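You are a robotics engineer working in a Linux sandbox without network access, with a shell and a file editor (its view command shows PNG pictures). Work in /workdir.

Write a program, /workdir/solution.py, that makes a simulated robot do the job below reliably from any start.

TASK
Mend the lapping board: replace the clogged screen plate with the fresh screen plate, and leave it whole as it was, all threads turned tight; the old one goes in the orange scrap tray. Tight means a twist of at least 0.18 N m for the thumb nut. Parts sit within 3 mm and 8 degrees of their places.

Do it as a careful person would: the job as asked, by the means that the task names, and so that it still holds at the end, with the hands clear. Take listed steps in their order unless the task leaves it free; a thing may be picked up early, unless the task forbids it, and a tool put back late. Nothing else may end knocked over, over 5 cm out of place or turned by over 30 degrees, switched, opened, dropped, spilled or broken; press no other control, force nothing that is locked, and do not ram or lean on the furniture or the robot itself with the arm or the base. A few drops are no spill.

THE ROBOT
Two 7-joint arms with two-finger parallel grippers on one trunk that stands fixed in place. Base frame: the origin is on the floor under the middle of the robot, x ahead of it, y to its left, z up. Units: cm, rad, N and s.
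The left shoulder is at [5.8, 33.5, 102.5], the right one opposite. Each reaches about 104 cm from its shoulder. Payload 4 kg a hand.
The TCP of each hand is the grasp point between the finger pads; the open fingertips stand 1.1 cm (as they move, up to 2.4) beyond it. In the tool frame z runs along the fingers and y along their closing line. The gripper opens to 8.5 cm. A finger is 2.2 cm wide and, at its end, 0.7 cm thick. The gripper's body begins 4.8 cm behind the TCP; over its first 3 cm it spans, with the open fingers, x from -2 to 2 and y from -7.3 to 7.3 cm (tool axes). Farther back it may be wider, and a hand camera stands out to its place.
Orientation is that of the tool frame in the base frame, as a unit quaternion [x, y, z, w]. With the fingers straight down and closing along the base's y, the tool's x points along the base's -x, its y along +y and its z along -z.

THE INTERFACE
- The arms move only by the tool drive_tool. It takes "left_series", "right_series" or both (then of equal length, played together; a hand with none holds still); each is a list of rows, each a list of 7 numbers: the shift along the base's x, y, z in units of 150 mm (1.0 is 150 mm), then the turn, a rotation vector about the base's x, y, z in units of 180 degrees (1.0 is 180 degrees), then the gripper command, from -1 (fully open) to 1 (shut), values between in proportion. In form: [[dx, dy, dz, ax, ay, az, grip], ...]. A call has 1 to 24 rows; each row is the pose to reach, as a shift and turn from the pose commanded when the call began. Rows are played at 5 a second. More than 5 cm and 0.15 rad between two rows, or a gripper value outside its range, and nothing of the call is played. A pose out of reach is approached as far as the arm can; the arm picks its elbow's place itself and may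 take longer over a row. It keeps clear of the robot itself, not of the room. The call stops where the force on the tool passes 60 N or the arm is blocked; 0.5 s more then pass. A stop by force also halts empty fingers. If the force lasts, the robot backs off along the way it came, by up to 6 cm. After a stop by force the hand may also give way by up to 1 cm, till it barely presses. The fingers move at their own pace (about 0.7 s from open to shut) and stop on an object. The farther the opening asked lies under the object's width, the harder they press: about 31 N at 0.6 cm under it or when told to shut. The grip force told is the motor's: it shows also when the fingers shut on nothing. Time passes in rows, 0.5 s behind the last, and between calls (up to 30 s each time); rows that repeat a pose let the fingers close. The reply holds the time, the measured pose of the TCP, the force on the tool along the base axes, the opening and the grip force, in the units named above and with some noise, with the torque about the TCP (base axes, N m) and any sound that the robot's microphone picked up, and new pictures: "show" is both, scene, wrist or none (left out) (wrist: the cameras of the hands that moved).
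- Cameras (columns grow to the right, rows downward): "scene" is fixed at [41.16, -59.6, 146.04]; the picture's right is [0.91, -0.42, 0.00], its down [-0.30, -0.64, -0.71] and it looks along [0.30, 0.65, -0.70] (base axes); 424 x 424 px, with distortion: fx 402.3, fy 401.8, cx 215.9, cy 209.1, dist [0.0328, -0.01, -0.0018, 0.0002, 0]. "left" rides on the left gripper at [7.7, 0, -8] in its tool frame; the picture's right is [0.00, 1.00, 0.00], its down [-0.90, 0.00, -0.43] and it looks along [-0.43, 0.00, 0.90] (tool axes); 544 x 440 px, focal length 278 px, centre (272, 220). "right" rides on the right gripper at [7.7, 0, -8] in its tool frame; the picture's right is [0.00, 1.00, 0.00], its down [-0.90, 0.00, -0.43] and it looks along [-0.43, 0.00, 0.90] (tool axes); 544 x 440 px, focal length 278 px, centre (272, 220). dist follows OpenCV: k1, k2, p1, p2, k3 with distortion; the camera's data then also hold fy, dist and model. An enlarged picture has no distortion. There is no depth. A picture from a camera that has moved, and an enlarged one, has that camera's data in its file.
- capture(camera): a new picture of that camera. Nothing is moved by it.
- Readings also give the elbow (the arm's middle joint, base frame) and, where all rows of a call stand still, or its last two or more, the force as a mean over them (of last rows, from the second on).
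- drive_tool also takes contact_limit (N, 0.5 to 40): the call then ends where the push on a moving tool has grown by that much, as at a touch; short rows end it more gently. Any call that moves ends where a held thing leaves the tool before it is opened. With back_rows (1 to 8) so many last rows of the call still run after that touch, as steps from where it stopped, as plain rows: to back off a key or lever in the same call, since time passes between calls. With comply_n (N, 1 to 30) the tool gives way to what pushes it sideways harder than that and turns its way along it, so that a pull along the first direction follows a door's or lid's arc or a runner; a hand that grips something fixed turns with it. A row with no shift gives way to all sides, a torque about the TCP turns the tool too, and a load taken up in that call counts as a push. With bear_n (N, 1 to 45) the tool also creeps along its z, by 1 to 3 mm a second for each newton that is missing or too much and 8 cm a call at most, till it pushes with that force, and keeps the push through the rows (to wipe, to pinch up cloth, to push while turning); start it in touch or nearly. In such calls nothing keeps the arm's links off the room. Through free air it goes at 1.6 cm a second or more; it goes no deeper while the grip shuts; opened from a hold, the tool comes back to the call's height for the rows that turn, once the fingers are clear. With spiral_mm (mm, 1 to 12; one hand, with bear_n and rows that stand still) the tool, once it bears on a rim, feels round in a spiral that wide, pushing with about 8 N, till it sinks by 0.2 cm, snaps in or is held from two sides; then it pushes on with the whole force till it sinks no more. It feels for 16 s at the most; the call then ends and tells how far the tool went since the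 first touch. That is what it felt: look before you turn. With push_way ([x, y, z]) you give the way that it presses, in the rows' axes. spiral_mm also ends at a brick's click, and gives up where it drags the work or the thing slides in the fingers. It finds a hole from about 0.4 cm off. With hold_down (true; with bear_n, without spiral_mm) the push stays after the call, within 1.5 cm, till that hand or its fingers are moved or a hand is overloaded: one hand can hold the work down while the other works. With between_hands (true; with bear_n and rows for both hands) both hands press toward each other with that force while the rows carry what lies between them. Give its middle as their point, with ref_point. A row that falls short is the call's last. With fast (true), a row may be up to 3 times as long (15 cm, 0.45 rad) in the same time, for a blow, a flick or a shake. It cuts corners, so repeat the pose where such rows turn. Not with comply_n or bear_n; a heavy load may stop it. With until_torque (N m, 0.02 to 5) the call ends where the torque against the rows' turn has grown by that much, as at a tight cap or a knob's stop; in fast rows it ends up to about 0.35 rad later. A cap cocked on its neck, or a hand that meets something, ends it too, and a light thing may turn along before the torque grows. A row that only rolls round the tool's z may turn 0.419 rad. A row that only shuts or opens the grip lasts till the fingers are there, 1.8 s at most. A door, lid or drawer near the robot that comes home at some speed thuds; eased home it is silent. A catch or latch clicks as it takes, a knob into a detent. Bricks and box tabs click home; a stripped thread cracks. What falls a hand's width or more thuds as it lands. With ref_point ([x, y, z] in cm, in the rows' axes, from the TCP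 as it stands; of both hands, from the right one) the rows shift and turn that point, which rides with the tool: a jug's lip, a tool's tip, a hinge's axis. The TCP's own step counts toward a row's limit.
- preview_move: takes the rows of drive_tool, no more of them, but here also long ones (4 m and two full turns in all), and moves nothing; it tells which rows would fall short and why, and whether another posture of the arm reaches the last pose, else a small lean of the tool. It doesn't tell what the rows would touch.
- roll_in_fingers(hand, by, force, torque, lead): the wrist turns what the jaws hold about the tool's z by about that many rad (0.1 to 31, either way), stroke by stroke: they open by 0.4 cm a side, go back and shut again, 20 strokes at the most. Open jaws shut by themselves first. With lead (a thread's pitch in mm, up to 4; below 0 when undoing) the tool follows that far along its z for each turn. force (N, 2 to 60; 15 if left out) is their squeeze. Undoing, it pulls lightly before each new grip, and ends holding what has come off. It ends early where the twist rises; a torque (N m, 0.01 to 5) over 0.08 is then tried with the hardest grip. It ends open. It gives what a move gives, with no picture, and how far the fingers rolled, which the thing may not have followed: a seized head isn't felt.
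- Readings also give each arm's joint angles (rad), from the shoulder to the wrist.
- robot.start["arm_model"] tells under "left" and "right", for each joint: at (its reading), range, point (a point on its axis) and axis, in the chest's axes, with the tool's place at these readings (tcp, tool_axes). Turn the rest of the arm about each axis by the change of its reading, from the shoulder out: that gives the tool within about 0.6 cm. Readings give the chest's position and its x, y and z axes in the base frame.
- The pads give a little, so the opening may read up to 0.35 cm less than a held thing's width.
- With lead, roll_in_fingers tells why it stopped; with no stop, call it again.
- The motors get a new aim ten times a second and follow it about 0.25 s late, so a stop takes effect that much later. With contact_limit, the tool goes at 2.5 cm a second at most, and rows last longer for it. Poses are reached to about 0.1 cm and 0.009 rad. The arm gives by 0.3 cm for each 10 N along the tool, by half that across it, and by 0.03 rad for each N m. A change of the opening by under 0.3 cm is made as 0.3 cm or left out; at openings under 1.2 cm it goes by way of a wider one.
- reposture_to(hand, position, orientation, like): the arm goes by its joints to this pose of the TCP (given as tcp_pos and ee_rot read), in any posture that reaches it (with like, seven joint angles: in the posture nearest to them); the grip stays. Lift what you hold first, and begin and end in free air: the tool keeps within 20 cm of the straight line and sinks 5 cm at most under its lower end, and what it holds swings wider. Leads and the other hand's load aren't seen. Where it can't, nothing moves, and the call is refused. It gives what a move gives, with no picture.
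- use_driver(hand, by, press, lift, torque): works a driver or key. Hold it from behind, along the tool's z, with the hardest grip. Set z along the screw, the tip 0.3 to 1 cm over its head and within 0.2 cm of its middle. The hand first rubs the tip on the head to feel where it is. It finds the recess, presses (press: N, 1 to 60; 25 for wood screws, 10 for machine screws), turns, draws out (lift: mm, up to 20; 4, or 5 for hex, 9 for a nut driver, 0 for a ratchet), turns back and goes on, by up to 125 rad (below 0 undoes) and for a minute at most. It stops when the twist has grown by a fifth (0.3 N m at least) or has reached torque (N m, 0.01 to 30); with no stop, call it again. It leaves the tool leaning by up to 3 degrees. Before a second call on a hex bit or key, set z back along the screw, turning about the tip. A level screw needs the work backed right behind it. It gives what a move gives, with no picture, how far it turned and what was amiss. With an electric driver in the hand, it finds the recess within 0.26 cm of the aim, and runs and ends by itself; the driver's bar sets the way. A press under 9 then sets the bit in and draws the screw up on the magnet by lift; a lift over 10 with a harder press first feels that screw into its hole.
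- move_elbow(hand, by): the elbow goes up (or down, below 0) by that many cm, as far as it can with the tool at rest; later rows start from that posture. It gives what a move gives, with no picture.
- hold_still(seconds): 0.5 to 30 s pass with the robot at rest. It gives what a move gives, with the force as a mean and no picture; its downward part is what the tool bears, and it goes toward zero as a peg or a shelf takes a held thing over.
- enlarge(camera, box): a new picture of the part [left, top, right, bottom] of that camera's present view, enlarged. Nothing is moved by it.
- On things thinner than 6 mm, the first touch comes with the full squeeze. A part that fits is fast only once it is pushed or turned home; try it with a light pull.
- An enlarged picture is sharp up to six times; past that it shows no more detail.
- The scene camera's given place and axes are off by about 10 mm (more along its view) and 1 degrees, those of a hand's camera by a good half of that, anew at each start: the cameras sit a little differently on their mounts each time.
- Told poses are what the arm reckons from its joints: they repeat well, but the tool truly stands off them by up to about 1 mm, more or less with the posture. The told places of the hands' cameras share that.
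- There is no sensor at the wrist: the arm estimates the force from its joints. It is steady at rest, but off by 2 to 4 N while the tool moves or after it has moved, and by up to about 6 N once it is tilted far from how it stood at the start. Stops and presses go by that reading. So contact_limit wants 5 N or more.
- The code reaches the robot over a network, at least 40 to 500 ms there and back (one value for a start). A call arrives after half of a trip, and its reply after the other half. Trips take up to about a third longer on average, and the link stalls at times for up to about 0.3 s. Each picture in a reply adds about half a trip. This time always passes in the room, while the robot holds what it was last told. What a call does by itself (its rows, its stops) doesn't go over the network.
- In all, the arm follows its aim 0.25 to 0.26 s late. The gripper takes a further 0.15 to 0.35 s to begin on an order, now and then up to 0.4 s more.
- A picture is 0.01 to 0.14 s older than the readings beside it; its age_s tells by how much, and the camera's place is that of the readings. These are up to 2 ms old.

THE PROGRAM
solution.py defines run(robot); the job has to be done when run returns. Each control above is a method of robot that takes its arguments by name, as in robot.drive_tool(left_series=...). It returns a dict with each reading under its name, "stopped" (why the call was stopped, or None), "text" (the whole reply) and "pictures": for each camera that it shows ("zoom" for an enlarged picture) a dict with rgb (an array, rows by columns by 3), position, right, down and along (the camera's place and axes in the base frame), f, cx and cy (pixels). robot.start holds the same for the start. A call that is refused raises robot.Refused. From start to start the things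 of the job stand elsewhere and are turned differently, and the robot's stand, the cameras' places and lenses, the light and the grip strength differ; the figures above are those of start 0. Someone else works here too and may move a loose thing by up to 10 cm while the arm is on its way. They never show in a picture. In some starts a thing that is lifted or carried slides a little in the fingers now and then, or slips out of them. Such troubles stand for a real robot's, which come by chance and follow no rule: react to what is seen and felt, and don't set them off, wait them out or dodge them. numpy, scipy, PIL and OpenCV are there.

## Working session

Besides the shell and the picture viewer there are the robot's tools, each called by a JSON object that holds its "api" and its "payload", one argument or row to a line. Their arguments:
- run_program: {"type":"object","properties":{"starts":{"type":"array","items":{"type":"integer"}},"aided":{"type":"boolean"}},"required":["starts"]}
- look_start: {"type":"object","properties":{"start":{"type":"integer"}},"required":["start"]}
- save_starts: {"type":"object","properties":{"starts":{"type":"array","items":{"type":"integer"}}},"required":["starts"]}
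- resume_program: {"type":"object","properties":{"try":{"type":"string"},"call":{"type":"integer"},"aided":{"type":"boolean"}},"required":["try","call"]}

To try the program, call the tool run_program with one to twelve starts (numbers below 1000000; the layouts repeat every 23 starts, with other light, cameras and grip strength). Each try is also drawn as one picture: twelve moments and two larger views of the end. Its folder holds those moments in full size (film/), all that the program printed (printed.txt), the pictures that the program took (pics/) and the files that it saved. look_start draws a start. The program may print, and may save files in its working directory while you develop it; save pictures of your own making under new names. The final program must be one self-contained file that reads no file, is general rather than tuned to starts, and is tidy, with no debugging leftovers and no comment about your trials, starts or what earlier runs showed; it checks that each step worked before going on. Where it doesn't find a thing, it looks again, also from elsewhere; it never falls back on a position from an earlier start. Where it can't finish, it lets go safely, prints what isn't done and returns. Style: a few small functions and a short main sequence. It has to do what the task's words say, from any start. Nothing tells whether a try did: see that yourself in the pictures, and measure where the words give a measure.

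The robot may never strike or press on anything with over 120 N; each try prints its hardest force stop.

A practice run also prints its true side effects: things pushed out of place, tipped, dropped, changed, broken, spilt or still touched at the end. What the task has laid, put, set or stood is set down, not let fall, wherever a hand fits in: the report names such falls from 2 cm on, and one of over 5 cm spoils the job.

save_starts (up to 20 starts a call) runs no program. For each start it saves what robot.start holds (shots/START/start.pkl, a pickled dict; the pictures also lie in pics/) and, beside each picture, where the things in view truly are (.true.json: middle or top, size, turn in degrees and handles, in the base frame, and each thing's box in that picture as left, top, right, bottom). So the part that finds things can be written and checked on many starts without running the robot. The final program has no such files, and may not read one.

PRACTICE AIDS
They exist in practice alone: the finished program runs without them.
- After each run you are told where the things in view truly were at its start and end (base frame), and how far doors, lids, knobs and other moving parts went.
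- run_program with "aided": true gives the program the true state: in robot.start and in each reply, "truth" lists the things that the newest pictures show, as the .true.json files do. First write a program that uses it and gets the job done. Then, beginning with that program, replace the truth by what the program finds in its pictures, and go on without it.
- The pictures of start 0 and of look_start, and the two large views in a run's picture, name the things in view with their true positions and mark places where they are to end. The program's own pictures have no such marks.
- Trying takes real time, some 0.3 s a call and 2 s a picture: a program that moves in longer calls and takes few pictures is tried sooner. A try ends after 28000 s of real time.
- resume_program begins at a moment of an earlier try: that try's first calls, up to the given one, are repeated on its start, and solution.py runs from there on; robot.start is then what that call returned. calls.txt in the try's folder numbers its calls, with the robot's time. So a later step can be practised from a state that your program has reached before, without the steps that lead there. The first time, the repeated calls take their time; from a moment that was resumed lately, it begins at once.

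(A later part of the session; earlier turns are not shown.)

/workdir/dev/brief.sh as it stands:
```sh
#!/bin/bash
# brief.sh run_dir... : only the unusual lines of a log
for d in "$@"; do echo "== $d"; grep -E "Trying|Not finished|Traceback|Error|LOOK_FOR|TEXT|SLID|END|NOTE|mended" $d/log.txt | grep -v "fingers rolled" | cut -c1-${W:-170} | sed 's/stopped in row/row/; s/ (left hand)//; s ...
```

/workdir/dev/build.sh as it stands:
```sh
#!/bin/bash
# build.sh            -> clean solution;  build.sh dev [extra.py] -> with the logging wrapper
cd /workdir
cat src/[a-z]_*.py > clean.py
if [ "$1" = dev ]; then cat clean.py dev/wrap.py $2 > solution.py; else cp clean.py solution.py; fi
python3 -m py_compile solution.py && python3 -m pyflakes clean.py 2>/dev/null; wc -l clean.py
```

```bash
cd /workdir && dev/build.sh dev && cat dev/wrap.py | head -120; ls runs | tail -15
```

```text
1203 clean.py


# ================= development wrapper =================
import builtins, pickle, time, traceback, json
_log = open('log.txt', 'w')
_S = {'clock': 0, 'truth': None, 'n': 0, 'call': 0, 'fit': 0}
def print(*a): builtins.print(f"{_S['clock']:7.1f} c{_S['call']}", *a, file=_log, flush=True)
def _r(v, n=2): return np.round(np.asarray(v, float), n).tolist()
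def _p(at):
    return f"{_r(at[:3,3])} {_r(np.degrees(Rotation.from_matrix(at[:3,:3]).as_euler('ZYX')),1)}"
_read = Hand.read
def read(self, reply):
    _S['clock'] = reply.get('clock', 0); _S['last'] = reply
    if reply.get('stopped'):
        print('   stop', self.side, reply[self.side + '_tcp_pos'], 'F', reply[self.side + '_wrist_force'], 'w', reply[self.side + '_gripper_width'], reply['stopped'].split(';')[0].replace('the force on the tool changed by as much as was asked', 'contact'))
    extra = [l for l in reply.get('text', '').split('\n') if l and not l.startswith(('clock', 'left_', 'right_', 'chest', 'stopped')) and 'joints allow' not in l]
    if extra and not reply.get('pictures'): print('   TEXT', extra)
    _S.setdefault('J' + self.side, []).append(reply[self.side + '_joint angles'])
    return _read(self, reply)
Hand.read = read
def _truth(name, at):
    t = _S['truth'] or []
    t = t['things'] if isinstance(t, dict) else t
    c = [x for x in t if x['name'] == name and 'centre' in x]
    if not c: return ''
    x = min(c, key=lambda x: np.linalg.norm(np.array(x['centre'][:2]) - at[:2, 3]))
    return f"| true {x['centre']} yaw {x['yaw']} tilt {x['tilt']}"
_fit = fit
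def fit(views, shape, guess, span):
    t0 = time.process_time(); at, score = _fit(views, shape, guess, span); _S['fit'] += 1; view = views[-1]
    name = next((k for k, v in globals().items() if v is shape), '?')
    tn = {'NUT': 'thumb nut', 'COLLAR': 'nylon collar', 'CLAMP': 'screen clamp', 'FENCE': 'guide fence', 'BOARD': 'lapping board', 'TRAY': 'scrap tray', 'OLD_PLATE': 'clogged screen plate', 'FRESH_PLATE': 'fresh screen plate'}.get(name)
    d = inv(guess) @ at
    print(f"  fit{_S['fit']} {name}{'*' * (len(views) - 1)} {score:.2f} {_p(at)} d={_r(d[:3,3])} {_r(np.degrees(rotvec(d)),1)}", _truth(tn, at))
    ok, jpg = cv2.imencode('.png', view.rgb)
    pickle.dump(dict(png=jpg, told=view.told, camera=view.camera, focal=view.focal, centre=view.centre, boxes=view.boxes, name=name, guess=guess, span=span, at=at, score=score, truth=_S['truth']), open(f"fit{_S['fit']:03d}.pkl", 'wb'))
    return at, score
_search = search
def search(view, shape, z, area=WORKPLACE):
    t0 = time.process_time(); found = _search(view, shape, z, area); _S['n'] += 1
    name = next(k for k, v in globals().items() if v is shape)
    print(f"  search{_S['n']} {name} z={z:.1f}", [(round(float(s), 2), _r(at[:2, 3], 1)) for s, at in found], f"{time.process_time()-t0:.1f}s")
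    ok, jpg = cv2.imencode('.png', view.rgb)
    pickle.dump(dict(png=jpg, told=view.told, camera=view.camera, focal=view.focal, centre=view.centre, boxes=view.boxes, name=name, z=z, area=area, at=found[0][1] if found else None, score=found[0][0] if found else 0, truth=_S['truth']), open(f"search{_S['n']:03d}.pkl", 'wb'))
    return found
def _trace(cls, name, after=None):
    f = getattr(cls, name)
    def g(self, *a, **k):
        print(name.upper(), [x.name if isinstance(x, Thing) else x.side if isinstance(x, Hand) else _p(x) if isinstance(x, np.ndarray) and x.shape == (4, 4) else x for x in a])
        r = f(self, *a, **k)
        if after: print('  ->', after(self, r))
        return r
    setattr(cls, name, g)
for _n in ('park', 'scrap', 'mount', 'unscrew', 'tighten', 'look_for', 'draw_near', 'stray_part'): _trace(Bench, _n)
_trace(Bench, 'calibrate', lambda s, r: f"{_r(s.hand.correction[:3,3])} {_r(np.degrees(rotvec(s.hand.correction)))}")
_trace(Hand, 'let_go', lambda s, r: _p(s.at))
_trace(Hand, 'take', lambda s, r: f"{s.side} {_p(s.at)} w {s.width} gf {_S['last'][s.side+'_grip_force']} stretch {s.stretch(s.at):.1f}")
_study = Hand.study_load
def study_load(self):
    h = self.hold; _study(self)
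    if h is not self.hold:
        d = inv(h) @ self.hold; print('SLID', self.load.name, 'hand-frame', _r((self.hold - h)[:3, 3]), _r(np.degrees(rotvec(d)), 1))
Hand.study_load = study_load
_stroke = Hand.stroke
def stroke(self, *a, **k):
    r = _stroke(self, *a, **k); L = _S['last']
    print('   stroke', _r(self.coordinates(self.at)), 'w', self.width, 'F', L[self.side + '_wrist_force'], 'T', L[self.side + '_wrist_torque'], 'j7', L[self.side + '_joint angles'][6])
    return r
Hand.stroke = stroke
_plan = Bench.plan
def plan(self, thing, goal=None):
    t0 = time.process_time(); r = _plan(self, thing, goal); print('  plan', thing.name, r[0].side, _p(r[1]), f"{time.process_time()-t0:.1f}s"); return r
Bench.plan = plan
_free_spot = Bench.free_spot
def free_spot(self, hand, thing, hold):
    r = _free_spot(self, hand, thing, hold); print('  spot', thing.name, _p(r)); return r
Bench.free_spot = free_spot
class _Robot:
    def __init__(self, robot): self._r = robot; self.start = robot.start; self.Refused = robot.Refused
    def __getattr__(self, name):
        def f(**k):
            _S['call'] += 1
            r = getattr(self._r, name)(**k)
            if r.get('truth') and r.get('pictures'): _S['truth'] = r['truth']
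            return r
        return f
_persist = Bench.persist
def persist(self, failure, step, *a):
    r = _persist(self, failure, step, *a)
    state = dict(things=[(t.at, t.seated) for t in self.things], table=self.table, kept=[(k.name, k.at) for k in self.reserved[:1]], hand=self.hands.index(self.hand),
                 hands=[(h.correction, h.calibrated, h.opening, self.things.index(h.load) if h.load else None, (h.hold, h.bias)) for h in self.hands])
    pickle.dump(state, open(f"state{_S['call']:04d}.pkl", 'wb'))
    return r
Bench.persist = persist
def restore(bench, state):
    for t, (at, seated) in zip(bench.things, state['things']): t.at, t.seated = at, seated
    bench.table = state['table']; bench.reserved = [Thing(n, FENCE, at=k) for n, k in state['kept']]; bench.hand = bench.hands[state['hand']]
    for h, (c, ok, opening, load, hold) in zip(bench.hands, state['hands']):
        h.correction, h.calibrated, h.opening, h.load, (h.hold, h.bias) = c, ok, opening, None if load is None else bench.things[load], hold
_run = run
def run(robot):
    try: _run(_Robot(robot))
    except Exception:
        print(traceback.format_exc()); raise
    for side in ('left', 'right'): print('joints', side, _r(np.min(_S['J' + side], 0)), _r(np.max(_S['J' + side], 0)))
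    print('END', f'cpu {time.process_time():.0f}')
017_start90
018_start71
019_start71
020_start71
021_start71
022_start100
022_start101
022_start103
022_start104
022_start106
022_start110
022_start112
022_start95
022_start97
022_start99
```

{"api": "run_program", "payload": {
  "starts": [114,118,122,123,126,129]
}}

```text
start 114: the program ran to its end; ended at 1260 s after 525 calls; force stops 0; side effects: none; picture: runs/023_start114/film.png
truly, at the start (base frame, cm): lapping board middle [66.8, 9.1, 77.5], turned -107.0 degrees; fresh screen plate middle [68.8, 28.6, 75.6], turned -18.0 degrees; guide fence middle [66.8, 9.1, 78.0], turned -107.0 degrees; screen clamp middle [69.8, 18.6, 77.6], turned -107.0 degrees; nylon collar middle [69.8, 18.6, 79.4], turned -107.0 degrees; screen clamp middle [63.8, -0.5, 77.6], turned -107.0 degrees; nylon collar middle [63.8, -0.5, 79.4], turned -107.0 degrees; thumb nut middle [69.8, 18.6, 80.5], turned -107.0 degrees; thumb nut middle [63.8, -0.5, 80.5], turned -107.0 degrees; clogged screen plate middle [66.8, 9.1, 76.6], turned -107.0 degrees; orange scrap tray top [69.5, -20.0, 74.4], turned -90.0 degrees; plate rest middle [68.8, 28.6, 74.6], turned -108.0 degrees; scrap tray middle [69.5, -20.0, 75.4], turned -90.0 degrees; wax band pattern middle [64.9, -38.7, 76.3], turned -90.0 degrees
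truly, at the end (base frame, cm): lapping board middle [66.8, 9.1, 77.5], turned -107.0 degrees; fresh screen plate middle [66.8, 9.1, 76.6], turned -107.0 degrees; guide fence middle [66.9, 9.0, 78.0], turned -107.0 degrees; screen clamp middle [69.8, 18.7, 77.6], turned -107.0 degrees; nylon collar middle [69.8, 18.6, 79.4], turned -108.0 degrees; screen clamp middle [63.9, -0.5, 77.6], turned -107.0 degrees; nylon collar middle [63.9, -0.5, 79.4], turned -105.0 degrees; thumb nut middle [69.8, 18.6, 80.5], turned 36.0 degrees; thumb nut middle [63.8, -0.5, 80.5], turned 31.0 degrees; clogged screen plate middle [69.6, -20.0, 74.8], turned 180.0 degrees; orange scrap tray top [69.6, -20.0, 74.4], turned -90.0 degrees; wax band pattern middle [64.9, -42.9, 76.3], turned -90.0 degrees; wax band pattern middle [64.9, -38.7, 76.3], turned -90.0 degrees; wax band pattern middle [64.9, -47.1, 76.3], turned -90.0 degrees; wax signet pattern middle [69.5, -42.9, 76.4], turned -90.0 degrees; wax signet pattern middle [69.5, -38.7, 76.4], turned -90.0 degrees

start 118: the program ran to its end; ended at 1191 s after 558 calls; force stops 0; side effects: none; picture: runs/023_start118/film.png
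truly, at the start (base frame, cm): lapping board middle [67.7, 7.4, 77.5], turned -102.0 degrees; fresh screen plate middle [71.5, 34.2, 75.6], turned -12.0 degrees; guide fence middle [67.7, 7.4, 78.0], turned -102.0 degrees; screen clamp middle [69.9, 17.2, 77.6], turned -102.0 degrees; nylon collar middle [69.9, 17.2, 79.4], turned -102.0 degrees; screen clamp middle [65.6, -2.3, 77.6], turned -102.0 degrees; nylon collar middle [65.6, -2.3, 79.4], turned -102.0 degrees; thumb nut middle [69.9, 17.2, 80.5], turned -102.0 degrees; thumb nut middle [65.6, -2.3, 80.5], turned -102.0 degrees; clogged screen plate middle [67.7, 7.4, 76.6], turned -102.0 degrees; orange scrap tray top [69.5, -20.0, 74.4], turned -90.0 degrees; plate rest middle [71.5, 34.2, 74.6], turned -102.0 degrees; scrap tray middle [69.5, -20.0, 75.4], turned -90.0 degrees; wax band pattern middle [64.9, -38.7, 76.3], turned -90.0 degrees
truly, at the end (base frame, cm): lapping board middle [67.7, 7.4, 77.5], turned -102.0 degrees; fresh screen plate middle [67.8, 7.4, 76.6], turned -102.0 degrees; guide fence middle [67.7, 7.3, 78.0], turned -102.0 degrees; screen clamp middle [69.9, 17.3, 77.6], turned -102.0 degrees; nylon collar middle [69.9, 17.3, 79.4], turned -134.0 degrees; screen clamp middle [65.5, -2.4, 77.6], turned -102.0 degrees; nylon collar middle [65.6, -2.4, 79.4], turned -97.0 degrees; thumb nut middle [69.9, 17.2, 80.5], turned 40.0 degrees; thumb nut middle [65.6, -2.3, 80.5], turned 37.0 degrees; clogged screen plate middle [69.5, -20.0, 74.8], turned 180.0 degrees; orange scrap tray top [69.5, -20.0, 74.4], turned -90.0 degrees; pattern block middle [69.5, -45.0, 74.8], turned -90.0 degrees; wax bezel pattern middle [74.1, -38.7, 76.6], turned -90.0 degrees; plate rest middle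 [71.6, 34.2, 74.6], turned -102.0 degrees; scrap tray middle [69.5, -20.0, 75.4], turned -90.0 degrees

start 122: the program ran to its end; ended at 1179 s after 515 calls; force stops 0; side effects: none; picture: runs/023_start122/film.png
truly, at the start (base frame, cm): lapping board middle [68.0, 19.8, 77.5], turned -100.0 degrees; fresh screen plate middle [75.8, 38.1, 75.6], turned -10.0 degrees; guide fence middle [68.0, 19.8, 78.0], turned -100.0 degrees; screen clamp middle [69.8, 29.7, 77.6], turned -100.0 degrees; nylon collar middle [69.7, 29.7, 79.4], turned -100.0 degrees; screen clamp middle [66.3, 10.0, 77.6], turned -100.0 degrees; nylon collar middle [66.3, 10.0, 79.4], turned -100.0 degrees; thumb nut middle [69.8, 29.7, 80.5], turned -100.0 degrees; thumb nut middle [66.3, 10.0, 80.5], turned -100.0 degrees; clogged screen plate middle [68.0, 19.8, 76.6], turned -100.0 degrees; orange scrap tray top [73.2, -9.1, 74.4], turned 83.0 degrees; scrap tray middle [73.2, -9.1, 75.4], turned 83.0 degrees; wax band pattern middle [64.9, -38.7, 76.3], turned -90.0 degrees
truly, at the end (base frame, cm): lapping board middle [68.0, 19.8, 77.5], turned -100.0 degrees; fresh screen plate middle [68.1, 19.7, 76.6], turned -100.0 degrees; guide fence middle [68.1, 19.7, 78.0], turned -100.0 degrees; screen clamp middle [69.7, 29.7, 77.6], turned -100.0 degrees; nylon collar middle [69.8, 29.6, 79.4], turned -69.0 degrees; screen clamp middle [66.3, 9.9, 77.6], turned -99.0 degrees; nylon collar middle [66.3, 9.9, 79.4], turned -99.0 degrees; thumb nut middle [69.7, 29.7, 80.5], turned 45.0 degrees; thumb nut middle [66.3, 10.0, 80.5], turned 50.0 degrees; clogged screen plate middle [73.4, -9.1, 74.8], turned -7.0 degrees; orange scrap tray top [73.3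, -9.1, 74.4], turned 83.0 degrees; wax band pattern middle [64.9, -38.7, 76.3], turned -90.0 degrees; wax signet pattern middle [69.5, -38.7, 76.4], turned -90.0 degrees; pattern block middle [69.5, -45.0, 74.8], turned -90.0 degrees; wax bezel pattern middle [74.1, -42.9, 76.6], turned -90.0 degrees; wax bezel pattern middle [74.1, -38.7, 76.6], turned -90.0 degrees

start 123: the program ran to its end; ended at 1282 s after 514 calls; force stops 0; side effects: none; picture: runs/023_start123/film.png
truly, at the start (base frame, cm): lapping board middle [58.8, 6.4, 77.5], turned -94.0 degrees; fresh screen plate middle [63.9, 25.3, 75.6], turned -3.0 degrees; guide fence middle [58.8, 6.4, 78.0], turned -94.0 degrees; screen clamp middle [59.5, 16.4, 77.6], turned -94.0 degrees; nylon collar middle [59.5, 16.4, 79.4], turned -94.0 degrees; screen clamp middle [58.1, -3.6, 77.6], turned -94.0 degrees; nylon collar middle [58.1, -3.6, 79.4], turned -94.0 degrees; thumb nut middle [59.5, 16.4, 80.5], turned -94.0 degrees; thumb nut middle [58.1, -3.6, 80.5], turned -94.0 degrees; clogged screen plate middle [58.8, 6.4, 76.6], turned -94.0 degrees; orange scrap tray top [69.5, -20.0, 74.4], turned -90.0 degrees; wax band pattern middle [64.9, -38.7, 76.3], turned -90.0 degrees; plate rest middle [63.9, 25.3, 74.6], turned -93.0 degrees; scrap tray middle [69.5, -20.0, 75.4], turned -90.0 degrees; wax band pattern middle [64.9, -42.9, 76.3], turned -90.0 degrees; wax signet pattern middle [69.5, -38.7, 76.4], turned -90.0 degrees
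truly, at the end (base frame, cm): lapping board middle [58.8, 6.4, 77.5], turned -94.0 degrees; fresh screen plate middle [58.8, 6.4, 76.6], turned -94.0 degrees; guide fence middle [58.8, 6.3, 78.0], turned -94.0 degrees; screen clamp middle [59.5, 16.4, 77.6], turned -93.0 degrees; nylon collar middle [59.5, 16.4, 79.4], turned -92.0 degrees; screen clamp middle [58.1, -3.7, 77.6], turned -94.0 degrees; nylon collar middle [58.1, -3.6, 79.4], turned -96.0 degrees; thumb nut middle [59.5, 16.4, 80.5], turned 27.0 degrees; thumb nut middle [58.1, -3.6, 80.5], turned 41.0 degrees; clogged screen plate middle [69.6, -20.1, 74.8], turned -180.0 degrees; orange scrap tray top [69.5, -20.0, 74.4], turned -90.0 degrees; wax band pattern middle [64.9, -38.7, 76.3], turned -90.0 degrees; wax signet pattern middle [69.5, -38.7, 76.4], turned -90.0 degrees; plate rest middle [64.0, 25.4, 74.6], turned -92.0 degrees; pattern block middle [69.5, -45.0, 74.8], turned -90.0 degrees; wax bezel pattern middle [74.1, -38.7, 76.6], turned -90.0 degrees

start 126: the program ran to its end; ended at 1297 s after 535 calls; force stops 0; side effects: none; picture: runs/023_start126/film.png
truly, at the start (base frame, cm): lapping board middle [66.8, 11.4, 77.5], turned -108.0 degrees; fresh screen plate middle [73.3, 37.6, 75.6], turned -18.0 degrees; guide fence middle [66.8, 11.4, 78.0], turned -108.0 degrees; screen clamp middle [69.9, 20.9, 77.6], turned -108.0 degrees; nylon collar middle [69.9, 20.9, 79.4], turned -108.0 degrees; screen clamp middle [63.7, 1.8, 77.6], turned -108.0 degrees; nylon collar middle [63.7, 1.8, 79.4], turned -108.0 degrees; thumb nut middle [69.9, 20.9, 80.5], turned -108.0 degrees; thumb nut middle [63.7, 1.8, 80.5], turned -108.0 degrees; clogged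 screen plate middle [66.8, 11.4, 76.6], turned -108.0 degrees; orange scrap tray top [69.5, -20.0, 74.4], turned -90.0 degrees; plate rest middle [73.3, 37.6, 74.6], turned -108.0 degrees; scrap tray middle [69.5, -20.0, 75.4], turned -90.0 degrees; wax band pattern middle [64.9, -38.7, 76.3], turned -90.0 degrees
truly, at the end (base frame, cm): lapping board middle [66.8, 11.4, 77.5], turned -108.0 degrees; fresh screen plate middle [66.8, 11.4, 76.6], turned -108.0 degrees; guide fence middle [66.9, 11.4, 78.0], turned -108.0 degrees; screen clamp middle [69.9, 20.9, 77.6], turned -108.0 degrees; nylon collar middle [69.9, 20.9, 79.4], turned -108.0 degrees; thumb nut middle [69.9, 20.9, 80.5], turned -20.0 degrees; thumb nut middle [63.7, 1.9, 80.5], turned 28.0 degrees; clogged screen plate middle [69.1, -20.0, 74.8], turned -180.0 degrees; orange scrap tray top [69.6, -20.0, 74.4], turned -90.0 degrees; wax band pattern middle [64.9, -38.7, 76.3], turned -90.0 degrees; wax signet pattern middle [69.5, -42.9, 76.4], turned -90.0 degrees; wax signet pattern middle [69.5, -38.7, 76.4], turned -90.0 degrees; pattern block middle [69.5, -45.0, 74.8], turned -90.0 degrees; wax bezel pattern middle [74.1, -38.7, 76.6], turned -90.0 degrees; scrap tray middle [69.6, -20.0, 75.4], turned -90.0 degrees

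start 129: the program ran to its end; ended at 703 s after 301 calls; force stops 0; side effects: none; picture: runs/023_start129/film.png
truly, at the start (base frame, cm): lapping board middle [69.9, 1.9, 77.5], turned -85.0 degrees; fresh screen plate middle [65.4, 28.6, 75.6], turned 5.0 degrees; guide fence middle [69.9, 1.9, 78.0], turned -85.0 degrees; screen clamp middle [68.9, 11.9, 77.6], turned -85.0 degrees; nylon collar middle [68.9, 11.9, 79.4], turned -85.0 degrees; screen clamp middle [70.8, -8.1, 77.6], turned -85.0 degrees; nylon collar middle [70.8, -8.1, 79.4], turned -85.0 degrees; thumb nut middle [68.9, 11.9, 80.5], turned -85.0 degrees; thumb nut middle [70.8, -8.1, 80.5], turned -85.0 degrees; clogged screen plate middle [69.9, 1.9, 76.6], turned -85.0 degrees; orange scrap tray top [69.5, -20.0, 74.4], turned -90.0 degrees; wax band pattern middle [64.9, -38.7, 76.3], turned -90.0 degrees; scrap tray middle [69.5, -20.0, 75.4], turned -90.0 degrees; wax signet pattern middle [69.5, -38.7, 76.4], turned -90.0 degrees; wax band pattern middle [64.9, -42.9, 76.3], turned -90.0 degrees; wax signet pattern middle [69.5, -42.9, 76.4], turned -90.0 degrees
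truly, at the end (base frame, cm): lapping board middle [69.9, 1.9, 77.5], turned -85.0 degrees; fresh screen plate middle [65.4, 28.6, 75.6], turned 5.0 degrees; guide fence middle [56.3, 1.9, 74.5], turned 89.0 degrees; screen clamp middle [70.6, 7.5, 77.6], turned 149.0 degrees; nylon collar middle [60.0, 19.5, 74.4], turned -92.0 degrees; screen clamp middle [57.9, -32.5, 74.6], turned -75.0 degrees; nylon collar middle [63.0, -8.6, 74.4], turned -99.0 degrees; thumb nut middle [66.5, 19.9, 74.7], turned 44.0 degrees; thumb nut middle [70.5, -30.5, 74.7], turned 75.0 degrees; clogged screen plate middle [69.9, 1.8, 76.6], turned -85.0 degrees; orange scrap tray top [69.5, -20.0, 74.4], turned -90.0 degrees; wax band pattern middle [64.9, -42.9, 76.3], turned -90.0 degrees; wax band pattern middle [64.9, -38.7, 76.3], turned -90.0 degrees; wax band pattern middle [64.9, -47.1, 76.3], turned -90.0 degrees; wax band pattern middle [64.9, -51.3, 76.3], turned -90.0 degrees; wax signet pattern middle [69.5, -42.9, 76.4], turned -90.0 degrees
```

```bash
cd /workdir; dev/brief.sh runs/023_start*
```

```text
== runs/023_start114
  561.4 c228 SLID clogged screen plate hand-frame [0.22, 0.03, 0.05] [-0.0, 1.7, 0.1]
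 1026.4 c442 Trying again: the fingers have not got the thumb nut.
 1032.5 c446 Trying again: the thumb nut was not where it was expected.
 1032.5 c446 LOOK_FOR ['thumb nut']
 1253.5 c523 The board is mended.
 1259.5 c525 END cpu 42
== runs/023_start118
  354.5 c128 SLID thumb nut hand-frame [0.0, -0.01, -0.19] [0.0, -0.1, 0.0]
  448.3 c188 Trying again: the screen clamp has left the fingers.
  449.9 c189 LOOK_FOR ['screen clamp']
  678.7 c332 Trying again: the screen clamp has left the fingers.
  679.9 c333 LOOK_FOR ['screen clamp']
 1185.9 c556 The board is mended.
 1191.0 c558 END cpu 43
== runs/023_start122
  574.1 c245 SLID fresh screen plate hand-frame [0.11, -0.02, 0.08] [0.0, 1.1, 0.1]
  609.0 c266 Trying again: the screen clamp has left the fingers.
  610.2 c267 LOOK_FOR ['screen clamp']
  623.4 c275    TEXT ['left hand out of reach, approached as far as the arm can: row 6 (row 6: joint 4 at its end (1 is at the shoulder); short by 0.7 cm and 0.087 rad)']
  805.9 c394 SLID thumb nut hand-frame [-0.01, -0.01, -0.18] [0.0, -0.4, 0.0]
 1173.5 c513 The board is mended.
 1179.0 c515 END cpu 38
== runs/023_start123
 1274.8 c512 The board is mended.
 1281.4 c514 END cpu 34
== runs/023_start126
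 1037.4 c438 Trying again: the fingers have not got the nylon collar.
 1043.6 c442 Trying again: the nylon collar was not where it was expected.
 1043.6 c442 LOOK_FOR ['nylon collar']
 1291.3 c533 The board is mended.
 1297.3 c535 END cpu 41
== runs/023_start129
  458.6 c163 Trying again: the guide fence has left the fingers.
  460.0 c164 LOOK_FOR ['guide fence']
  582.3 c227 Trying again: the fingers have not got the screen clamp.
  599.9 c238 Trying again: the fingers have not got the screen clamp.
  617.6 c249 Trying again: the fingers met something above the screen clamp.
  633.8 c259 Trying again: the fingers have not got the screen clamp.
  649.6 c269 Trying again: the fingers met something above the screen clamp.
  661.3 c276 Trying again: the fingers have not got the screen clamp.
  678.7 c287 Trying again: the fingers met something above the screen clamp.
  694.8 c297 Trying again: the fingers have not got the screen clamp.
  694.8 c297 Not finished: a screen clamp could not be taken off.
  702.5 c301 END cpu 29
```

```bash
cd /workdir; sed -n '/^ *4[3-9][0-9]\./,$p' runs/023_start129/log.txt | cut -c1-220 | head -170
```

```text
  435.0 c148    stop left [60.02, 19.53, 76.51] F [-0.2, -0.3, 0.8] w 2.0 stopped in row 24 (left hand): contact
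  435.0 c148 LET_GO []
  436.4 c149   -> [60.03, 19.52, 76.51] [150.1, -0.0, -0.1]
  439.7 c152   fit30 COLLAR 0.66 [60.01, 19.55, 74.8] [0.1, 0.0, 0.0] d=[-0.0, 0.01, 0.0] [0.0, 0.0, 0.0] 
  439.7 c152 PARK ['guide fence']
  439.7 c152   plan guide fence left [1.68, 2.2, 1.01] [180.0, 20.1, 0.0] 0.0s
  443.2 c154   fit31 BOARD 0.78 [69.84, 1.85, 75.2] [-84.6, 0.0, 0.0] d=[-0.0, -0.11, 0.0] [0.0, 0.0, -0.2] 
  443.2 c155   fit32 FENCE 0.65 [69.86, 1.87, 79.0] [-84.5, 0.0, 0.0] d=[-0.01, 0.02, 0.0] [0.0, 0.0, 0.0] 
  455.0 c161 TAKE ['guide fence', '[1.96, 2.2, -0.28] [180.0, 20.1, 0.0]']
  455.0 c162   fit33 FENCE 0.83 [69.8, 1.9, 78.93] [-84.5, 0.2, 0.1] d=[-0.04, -0.04, -0.06] [0.0, 0.3, 0.2] 
  455.0 c162   -> left [72.19, 0.34, 79.93] [95.3, 20.1, -0.1] w 1.21 gf 32.4 stretch 69.4
  458.6 c163    stop left [72.21, 0.35, 84.59] F [-0.3, -3.1, -0.2] w 0.0 stopped in row 13 (left hand): the held thing left the tool
  458.6 c163 Trying again: the guide fence has left the fingers.
  458.6 c163 LET_GO []
  460.0 c164   -> [72.21, 0.36, 84.6] [95.3, 20.1, -0.1]
  460.0 c164 LOOK_FOR ['guide fence']
  465.2 c167   search13 FENCE z=76.4 [(0.41, [69.8, 2.4]), (0.15, [74.6, -1.7]), (0.14, [68.3, -21.5]), (0.13, [73.8, 6.4]), (0.12, [79.0, -11.2])] 0.8s
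  465.2 c167   search14 FENCE z=79.0 [(0.55, [69.8, 1.8]), (0.15, [70.6, -19.8]), (0.15, [74.6, -1.1]), (0.13, [74.1, 5.5])] 0.8s
  469.3 c169   fit34 FENCE 0.74 [69.85, 1.73, 78.89] [-84.7, 0.0, 0.0] d=[0.06, 0.09, -0.11] [0.0, 0.0, -0.4] 
  471.5 c171   fit35 FENCE* 0.65 [69.79, 1.74, 78.85] [-84.6, 0.0, 0.0] d=[-0.02, -0.06, -0.04] [0.0, 0.0, 0.1] 
  471.5 c171   fit36 FENCE* 0.63 [69.79, 1.78, 78.81] [-84.6, 0.0, 0.0] d=[-0.03, -0.0, -0.04] [0.0, 0.0, -0.0] 
  471.5 c171   fit37 FENCE 0.70 [69.82, 1.73, 78.81] [-84.7, 0.0, 0.0] d=[0.05, 0.03, 0.0] [0.0, 0.0, -0.1] 
  471.5 c171   fit38 FENCE 0.87 [69.78, 1.79, 78.81] [-84.6, 0.0, 0.0] d=[-0.01, -0.01, 0.0] [0.0, 0.0, 0.0] 
  471.5 c171   fit39 FENCE* 0.67 [69.79, 1.79, 78.95] [-84.6, -0.8, 1.3] d=[-0.07, -0.05, 0.05] [1.3, -0.8, 0.1] 
  471.5 c171   fit40 FENCE* 0.67 [69.79, 1.79, 78.95] [-84.6, -0.9, 1.3] d=[-0.0, -0.0, 0.01] [0.0, -0.0, 0.0] 
  471.5 c171   fit41 FENCE 0.79 [69.86, 1.79, 78.95] [-84.5, -0.9, 1.3] d=[0.01, 0.07, 0.0] [0.0, -0.0, 0.1] 
  471.5 c171   fit42 FENCE 0.85 [69.78, 1.82, 78.95] [-84.6, -0.9, 1.3] d=[-0.03, -0.01, 0.0] [0.0, 0.0, 0.0] 
  471.5 c171   fit43 FENCE* 0.63 [69.79, 1.79, 78.85] [-84.6, -0.4, -2.3] d=[-0.06, -0.04, -0.06] [14.8, -0.4, 0.0] 
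  471.5 c171   fit44 FENCE* 0.67 [69.78, 1.8, 78.96] [-84.6, -1.0, -0.9] d=[-0.01, -0.01, 0.11] [1.4, -0.7, -0.1] 
  471.5 c171   fit45 FENCE 0.74 [69.85, 1.8, 78.96] [-84.5, -1.0, -0.9] d=[0.0, 0.07, 0.0] [-0.0, 0.0, 0.2] 
  471.5 c171   fit46 FENCE 0.83 [69.78, 1.83, 78.96] [-84.5, -1.0, -0.9] d=[-0.03, 0.0, 0.0] [0.0, 0.0, 0.1] 
  471.5 c171   fit47 FENCE* 0.66 [69.79, 1.78, 78.92] [-84.6, -0.6, 2.0] d=[-0.06, -0.05, 0.04] [-15.2, -0.6, 0.2] 
  471.5 c171   fit48 FENCE* 0.67 [69.79, 1.79, 78.94] [-84.6, -0.8, 1.4] d=[-0.01, 0.01, 0.03] [-0.6, -0.2, 0.0] 
  471.5 c171   fit49 FENCE 0.79 [69.86, 1.79, 78.95] [-84.5, -0.8, 1.4] d=[0.01, 0.07, 0.0] [-0.0, -0.0, 0.1] 
  471.5 c171   fit50 FENCE 0.85 [69.78, 1.82, 78.94] [-84.6, -0.8, 1.4] d=[-0.03, -0.01, 0.0] [0.0, 0.0, 0.0] 
  471.5 c171 PARK ['guide fence']
  471.5 c171   plan guide fence left [-2.97, 2.2, 0.95] [0.0, -11.5, 0.0] 0.0s
  480.6 c173   fit51 BOARD 0.88 [69.92, 1.83, 75.2] [-84.3, 0.0, 0.0] d=[0.03, 0.07, 0.0] [0.0, 0.0, 0.3] 
  480.6 c174   fit52 FENCE 0.80 [69.89, 1.79, 79.0] [-84.5, 0.0, 0.0] d=[0.03, -0.03, 0.0] [0.0, 0.0, -0.2] 
  488.1 c177 TAKE ['guide fence', '[2.72, -2.2, -1.5] [0.0, 11.5, 0.0]']
  488.1 c178   fit53 FENCE 0.79 [69.93, 1.74, 78.9] [-84.5, 0.0, 0.1] d=[0.06, 0.04, -0.1] [0.0, -0.1, 0.1] 
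  488.1 c178   -> left [71.8, 4.95, 79.93] [-84.6, -11.4, 0.1] w 1.21 gf 33.0 stretch 69.6
  492.3 c179   spot guide fence [56.0, 2.0, 75.9] [90.0, 0.0, 0.0]
  500.4 c182   fit54 FENCE 0.79 [56.0, 2.09, 84.03] [90.2, 0.8, -0.0] d=[0.09, 0.03, -0.18] [-0.0, 0.5, 0.2] 
  512.3 c187    stop left [53.86, -0.96, 76.81] F [0.3, 0.2, -0.5] w 1.21 stopped in row 24 (left hand): contact
  512.3 c187 LET_GO []
  513.6 c188   -> [53.87, -0.96, 76.82] [89.5, -11.3, -0.0]
  516.8 c191   fit55 FENCE 0.69 [56.47, 1.99, 75.46] [89.9, -0.1, 14.0] d=[0.01, 0.03, 0.0] [-0.0, 0.0, 0.4] 
  516.8 c191 PARK ['screen clamp']
  516.8 c191   plan screen clamp right [0.0, 0.0, 1.27] [180.0, 0.0, 0.0] 0.0s
  525.9 c195   fit56 BOARD 0.88 [69.89, 1.97, 75.2] [-84.9, 0.0, 0.0] d=[-0.15, -0.01, 0.0] [0.0, 0.0, -0.6] 
  525.9 c196   fit57 CLAMP 0.67 [70.7, -8.03, 78.2] [4.9, 0.0, 0.0] d=[-0.08, -0.04, 0.0] [0.0, 0.0, -0.2] 
  538.5 c202 TAKE ['screen clamp', '[-0.02, 0.0, -1.22] [-180.0, 0.0, 0.0]']
  538.5 c203   fit58 CLAMP 0.70 [70.59, -8.06, 78.45] [4.1, -0.4, -0.2] d=[-0.11, 0.01, 0.25] [0.0, -0.3, -0.6] 
  538.5 c203   -> right [70.69, -8.06, 79.42] [-175.3, 0.1, 0.2] w 2.79 gf 32.9 stretch 70.1
  542.6 c204   spot screen clamp [58.0, -32.5, 75.2] [15.0, 0.0, 0.0]
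  545.3 c206   fit59 CLAMP 0.72 [57.87, -32.57, 83.66] [14.1, 0.1, 0.1] d=[-0.14, 0.01, 0.21] [0.0, -0.0, -0.6] 
  554.9 c211    stop right [57.86, -32.52, 79.81] F [-0.1, -0.2, -2.6] w 2.79 stopped in row 14 (right hand): contact
  557.8 c212    stop right [57.92, -32.48, 76.4] F [-1.8, -1.3, 1.7] w 2.79 stopped in row 11 (right hand): contact
  557.8 c212 LET_GO []
  559.0 c213   -> [57.92, -32.48, 76.39] [-165.2, -0.0, 0.2]
  562.3 c216   fit60 CLAMP 0.82 [57.83, -32.51, 75.2] [14.8, 0.0, 0.0] d=[-0.11, -0.0, 0.0] [0.0, 0.0, -0.1] 
  562.3 c216 PARK ['screen clamp']
  562.3 c216   plan screen clamp left [0.0, 0.0, 1.27] [180.0, 0.0, 0.0] 0.0s
  570.1 c220   fit61 BOARD 0.91 [69.96, 1.92, 75.2] [-84.3, 0.0, 0.0] d=[0.06, 0.06, 0.0] [0.0, 0.0, 0.7] 
  570.1 c221   fit62 CLAMP 0.48 [68.56, 12.02, 78.2] [6.0, 0.0, 0.0] d=[-0.39, 0.19, 0.0] [0.0, 0.0, 0.2] 
  582.3 c227 TAKE ['screen clamp', '[-0.04, 0.0, -1.28] [-180.0, 0.0, 0.0]']
  582.3 c227 Trying again: the fingers have not got the screen clamp.
  582.3 c227 LET_GO []
  583.7 c228   -> [68.54, 12.07, 79.5] [-174.3, -0.3, 0.1]
  583.7 c228 PARK ['screen clamp']
  583.7 c228   plan screen clamp left [-1.31, 0.0, 1.49] [180.0, 34.4, 0.0] 0.0s
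  587.7 c231   fit63 BOARD 0.74 [70.06, 1.92, 75.2] [-84.4, 0.0, 0.0] d=[0.01, 0.1, 0.0] [0.0, 0.0, -0.1] 
  587.7 c232   fit64 CLAMP 0.50 [68.84, 11.78, 78.2] [5.9, 0.0, 0.0] d=[-0.25, -0.07, 0.0] [0.0, 0.0, 0.3] 
  599.9 c238 TAKE ['screen clamp', '[-0.28, -0.0, -1.99] [180.0, 34.4, 0.0]']
  599.9 c238 Trying again: the fingers have not got the screen clamp.
  599.9 c238 LET_GO []
  601.5 c239   -> [67.55, 11.58, 79.68] [-174.5, 34.5, -0.2]
  601.5 c239 PARK ['screen clamp']
  601.5 c239   plan screen clamp left [0.0, 0.0, 1.27] [180.0, 0.0, 0.0] 0.0s
  605.4 c242   fit65 BOARD 0.87 [69.96, 1.95, 75.2] [-84.3, 0.0, 0.0] d=[-0.03, -0.1, 0.0] [0.0, 0.0, 0.0] 
  605.4 c243   fit66 CLAMP 0.56 [69.32, 12.12, 78.2] [5.9, 0.0, 0.0] d=[0.37, 0.19, 0.0] [0.0, 0.0, 0.2] 
  616.0 c248    stop left [69.33, 12.1, 80.37] F [0.3, 0.5, 1.9] w 4.2 stopped in row 14 (left hand): contact
  617.6 c249    stop left [69.36, 12.01, 80.36] F [1.0, -0.1, 0.6] w 4.2 stopped in row 3 (left hand): contact
  617.6 c249 Trying again: the fingers met something above the screen clamp.
  617.6 c249 PARK ['screen clamp']
  617.6 c249   plan screen clamp left [-1.31, 0.0, 1.49] [180.0, 34.4, 0.0] 0.0s
  621.6 c252   fit67 BOARD 0.75 [70.07, 1.92, 75.2] [-84.4, 0.0, 0.0] d=[0.03, 0.1, 0.0] [0.0, 0.0, -0.0] 
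  621.6 c253   fit68 CLAMP 0.58 [68.93, 11.89, 78.2] [5.8, 0.0, 0.0] d=[-0.15, 0.03, 0.0] [0.0, 0.0, 0.2] 
  633.8 c259 TAKE ['screen clamp', '[-0.24, -0.0, -2.01] [180.0, 34.4, 0.0]']
  633.8 c259 Trying again: the fingers have not got the screen clamp.
  633.8 c259 LET_GO []
  635.2 c260   -> [67.56, 11.78, 79.67] [-173.8, 34.3, 0.0]
  635.2 c260 PARK ['screen clamp']
  635.2 c260   plan screen clamp left [0.0, 0.0, 1.27] [180.0, 0.0, 0.0] 0.0s
  639.0 c263   fit69 BOARD 0.86 [69.96, 1.91, 75.2] [-84.3, 0.0, 0.0] d=[0.0, -0.11, 0.0] [0.0, 0.0, 0.0] 
  639.0 c264   fit70 CLAMP 0.47 [69.37, 11.74, 78.2] [6.0, 0.0, 0.0] d=[0.38, -0.15, 0.0] [0.0, 0.0, 0.3] 
  648.0 c268    stop left [69.36, 11.68, 80.39] F [1.1, 0.0, 1.1] w 4.2 stopped in row 14 (left hand): contact
  649.6 c269    stop left [69.36, 11.69, 80.39] F [0.0, 1.2, 1.0] w 4.2 stopped in row 3 (left hand): contact
  649.6 c269 Trying again: the fingers met something above the screen clamp.
  649.6 c269 PARK ['screen clamp']
  649.6 c269   plan screen clamp left [-1.31, 0.0, 1.49] [180.0, 34.4, 0.0] 0.0s
  653.6 c272   fit71 BOARD 0.72 [70.12, 1.96, 75.2] [-84.4, 0.0, 0.0] d=[-0.03, 0.16, 0.0] [0.0, 0.0, -0.1] 
  653.6 c273   fit72 CLAMP 0.59 [68.95, 12.04, 78.2] [5.9, 0.0, 0.0] d=[-0.18, 0.15, 0.0] [0.0, 0.0, 0.3] 
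  661.3 c276 TAKE ['screen clamp', '[-0.24, -0.0, -1.98] [180.0, 34.4, 0.0]']
  661.3 c276 Trying again: the fingers have not got the screen clamp.
  661.3 c276 LET_GO []
  662.7 c277   -> [67.64, 11.9, 79.72] [-174.1, 34.5, 0.2]
  662.7 c277 PARK ['screen clamp']
  662.7 c277   plan screen clamp left [0.0, 0.0, 1.27] [180.0, 0.0, 0.0] 0.0s
  666.6 c280   fit73 BOARD 0.86 [69.98, 1.93, 75.2] [-84.4, 0.0, 0.0] d=[0.02, -0.15, 0.0] [0.0, 0.0, 0.0] 
  666.6 c281   fit74 CLAMP 0.47 [69.35, 12.12, 78.2] [5.9, 0.0, 0.0] d=[0.38, 0.2, 0.0] [0.0, 0.0, 0.2] 
  677.2 c286    stop left [69.34, 12.07, 80.39] F [0.4, 0.1, -1.3] w 4.2 stopped in row 14 (left hand): contact
  678.7 c287    stop left [69.36, 12.02, 80.39] F [0.1, 1.7, 0.0] w 4.2 stopped in row 3 (left hand): contact
  678.7 c287 Trying again: the fingers met something above the screen clamp.
  678.7 c287 PARK ['screen clamp']
  678.7 c287   plan screen clamp left [-1.31, 0.0, 1.49] [180.0, 34.4, 0.0] 0.0s
  682.7 c290   fit75 BOARD 0.71 [70.05, 1.91, 75.2] [-84.4, 0.0, 0.0] d=[0.02, 0.07, 0.0] [0.0, 0.0, -0.1] 
  682.7 c291   fit76 CLAMP 0.52 [68.9, 11.77, 78.2] [5.9, 0.0, 0.0] d=[-0.18, -0.08, 0.0] [0.0, 0.0, 0.3] 
  694.8 c297 TAKE ['screen clamp', '[-0.16, -0.0, -1.95] [180.0, 34.4, 0.0]']
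  694.8 c297 Trying again: the fingers have not got the screen clamp.
  694.8 c297 Not finished: a screen clamp could not be taken off.
  694.8 c297 LET_GO []
  696.1 c298   -> [67.63, 11.62, 79.69] [-173.8, 34.4, 0.2]
  702.5 c301 joints left [-0.02, 0.15, -1.03, 0.39, -0.96, 0.15, -2.3] [1.15, 1.24, 1.06, 1.97, 0.96, 1.67, 2.57]
  702.5 c301 joints right [-0.95, 0.17, -1.1, 0.55, -0.98, 0.82, -2.64] [0.61, 1.3, 1.06, 1.92, 0.96, 1.56, 2.46]
  702.5 c301 END cpu 29
```

View /workdir/runs/023_start129/film.png

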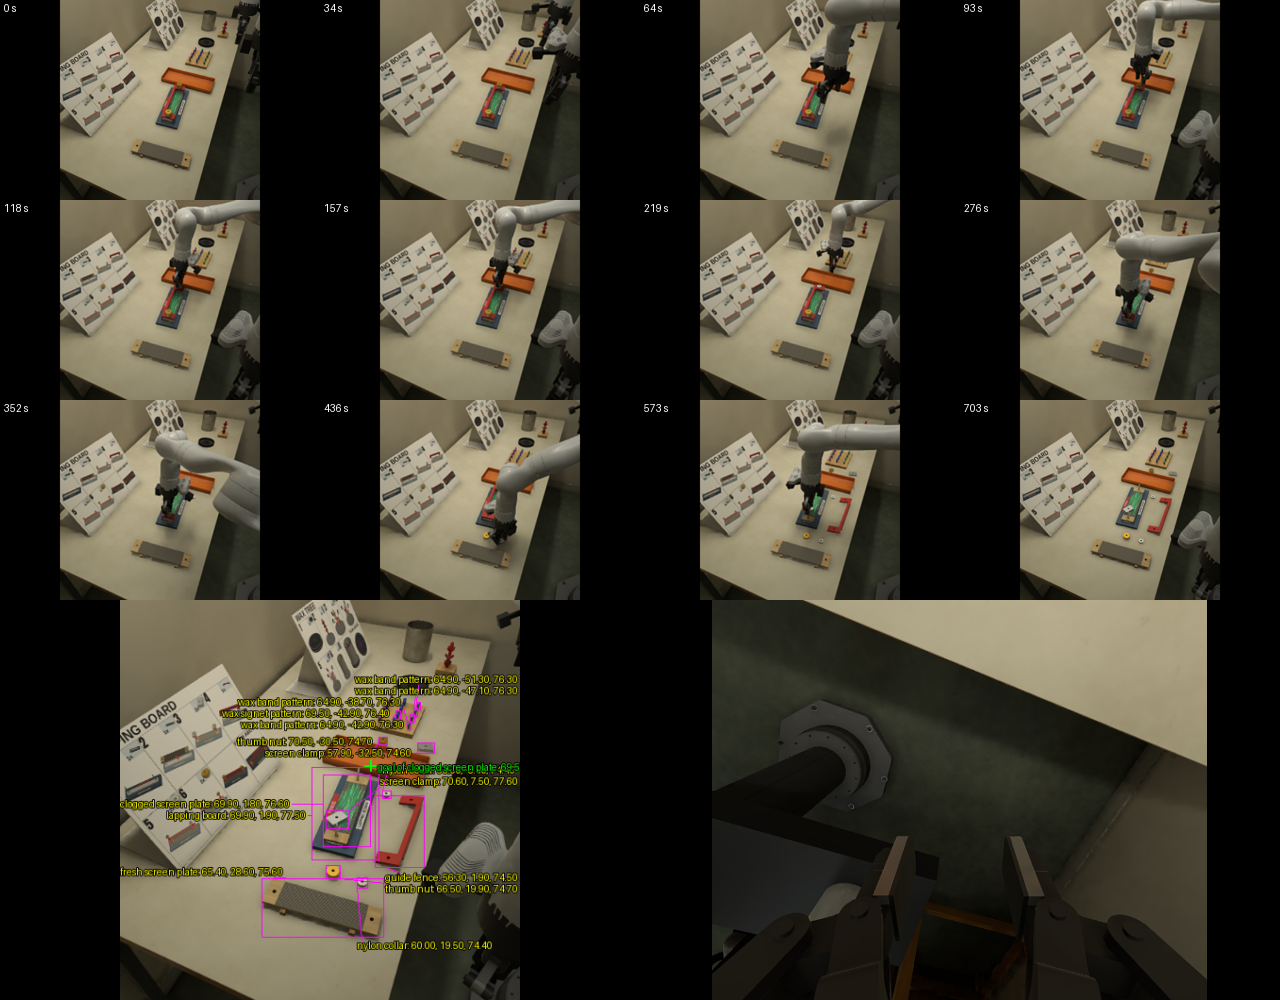

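```bash
cd /workdir && cat dev/sf.py dev/lib.py | head -80; python3 dev/sf.py 023_start129 57 62 64 66 68 55
```

```text
# sf.py run n n n ... : show fits (yellow: guess, cyan: result)
import sys; exec(open('/workdir/dev/lib.py').read())
ims=[]; run=None
for a in sys.argv[1:]:
    if '_' in a: run=a; continue
    v,s,d=loadfit(run,int(a.lstrip('s')),'search' if a[0]=='s' else 'fit')
    im=None
    if 'guess' in d: im=draw(v,s.edges,d['guess'],col=(255,255,0))
    im=draw(v,s.edges,d['at'],im=im) if d['at'] is not None else v.rgb.copy()
    cv2.putText(im,f"{run} {a} {d['score']:.2f}",(4,14),0,0.45,(255,0,255),1); ims.append(im)
sheet(ims,min(len(ims),3))
import glob,pickle,json
for f in sorted(glob.glob('/workdir/src/[a-c]_*.py')): exec(compile(open(f).read(),f,'exec'))
def load(fn):
    p,r,t=pickle.load(open(fn,'rb')); return p,r,t
def draw(view,edges,at,scale=1,col=(0,255,255),im=None):
    if im is None: im=cv2.resize(view.rgb,None,fx=scale,fy=scale,interpolation=cv2.INTER_CUBIC)
    px,_=view.trace(view.shown(edges,at),at)
    for u,v in px:
        if abs(u)<2000 and abs(v)<2000: cv2.circle(im,(int(((u+.5)*scale-.5)*16),int(((v+.5)*scale-.5)*16)),12,col,-1,cv2.LINE_AA,4)
    return im
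def sheet(ims,cols,fn='/workdir/m.png'):
    h=max(i.shape[0] for i in ims); w=max(i.shape[1] for i in ims)
    M=np.zeros((h*((len(ims)+cols-1)//cols),w*cols,3),np.uint8)
    for k,i in enumerate(ims): M[k//cols*h:k//cols*h+i.shape[0],k%cols*w:k%cols*w+i.shape[1]]=i
    cv2.imwrite(fn,M[...,::-1])
def things(t,name):
    t=t['things'] if isinstance(t,dict) else t
    return [x for x in t if x['name']==name]
def loadfit(run,n,kind='fit'):
    d=pickle.load(open(f'/workdir/runs/{run}/{kind}{n:03d}.pkl','rb'))
    rgb=cv2.imdecode(d['png'],1)
    v=View(dict(f=d['focal'],cx=d['centre'][0]+.5,cy=d['centre'][1]+.5,rgb=rgb),d['told'],inv(d['told'])@d['camera'],d['boxes'])
    return v,globals().get(d['name']),d
```

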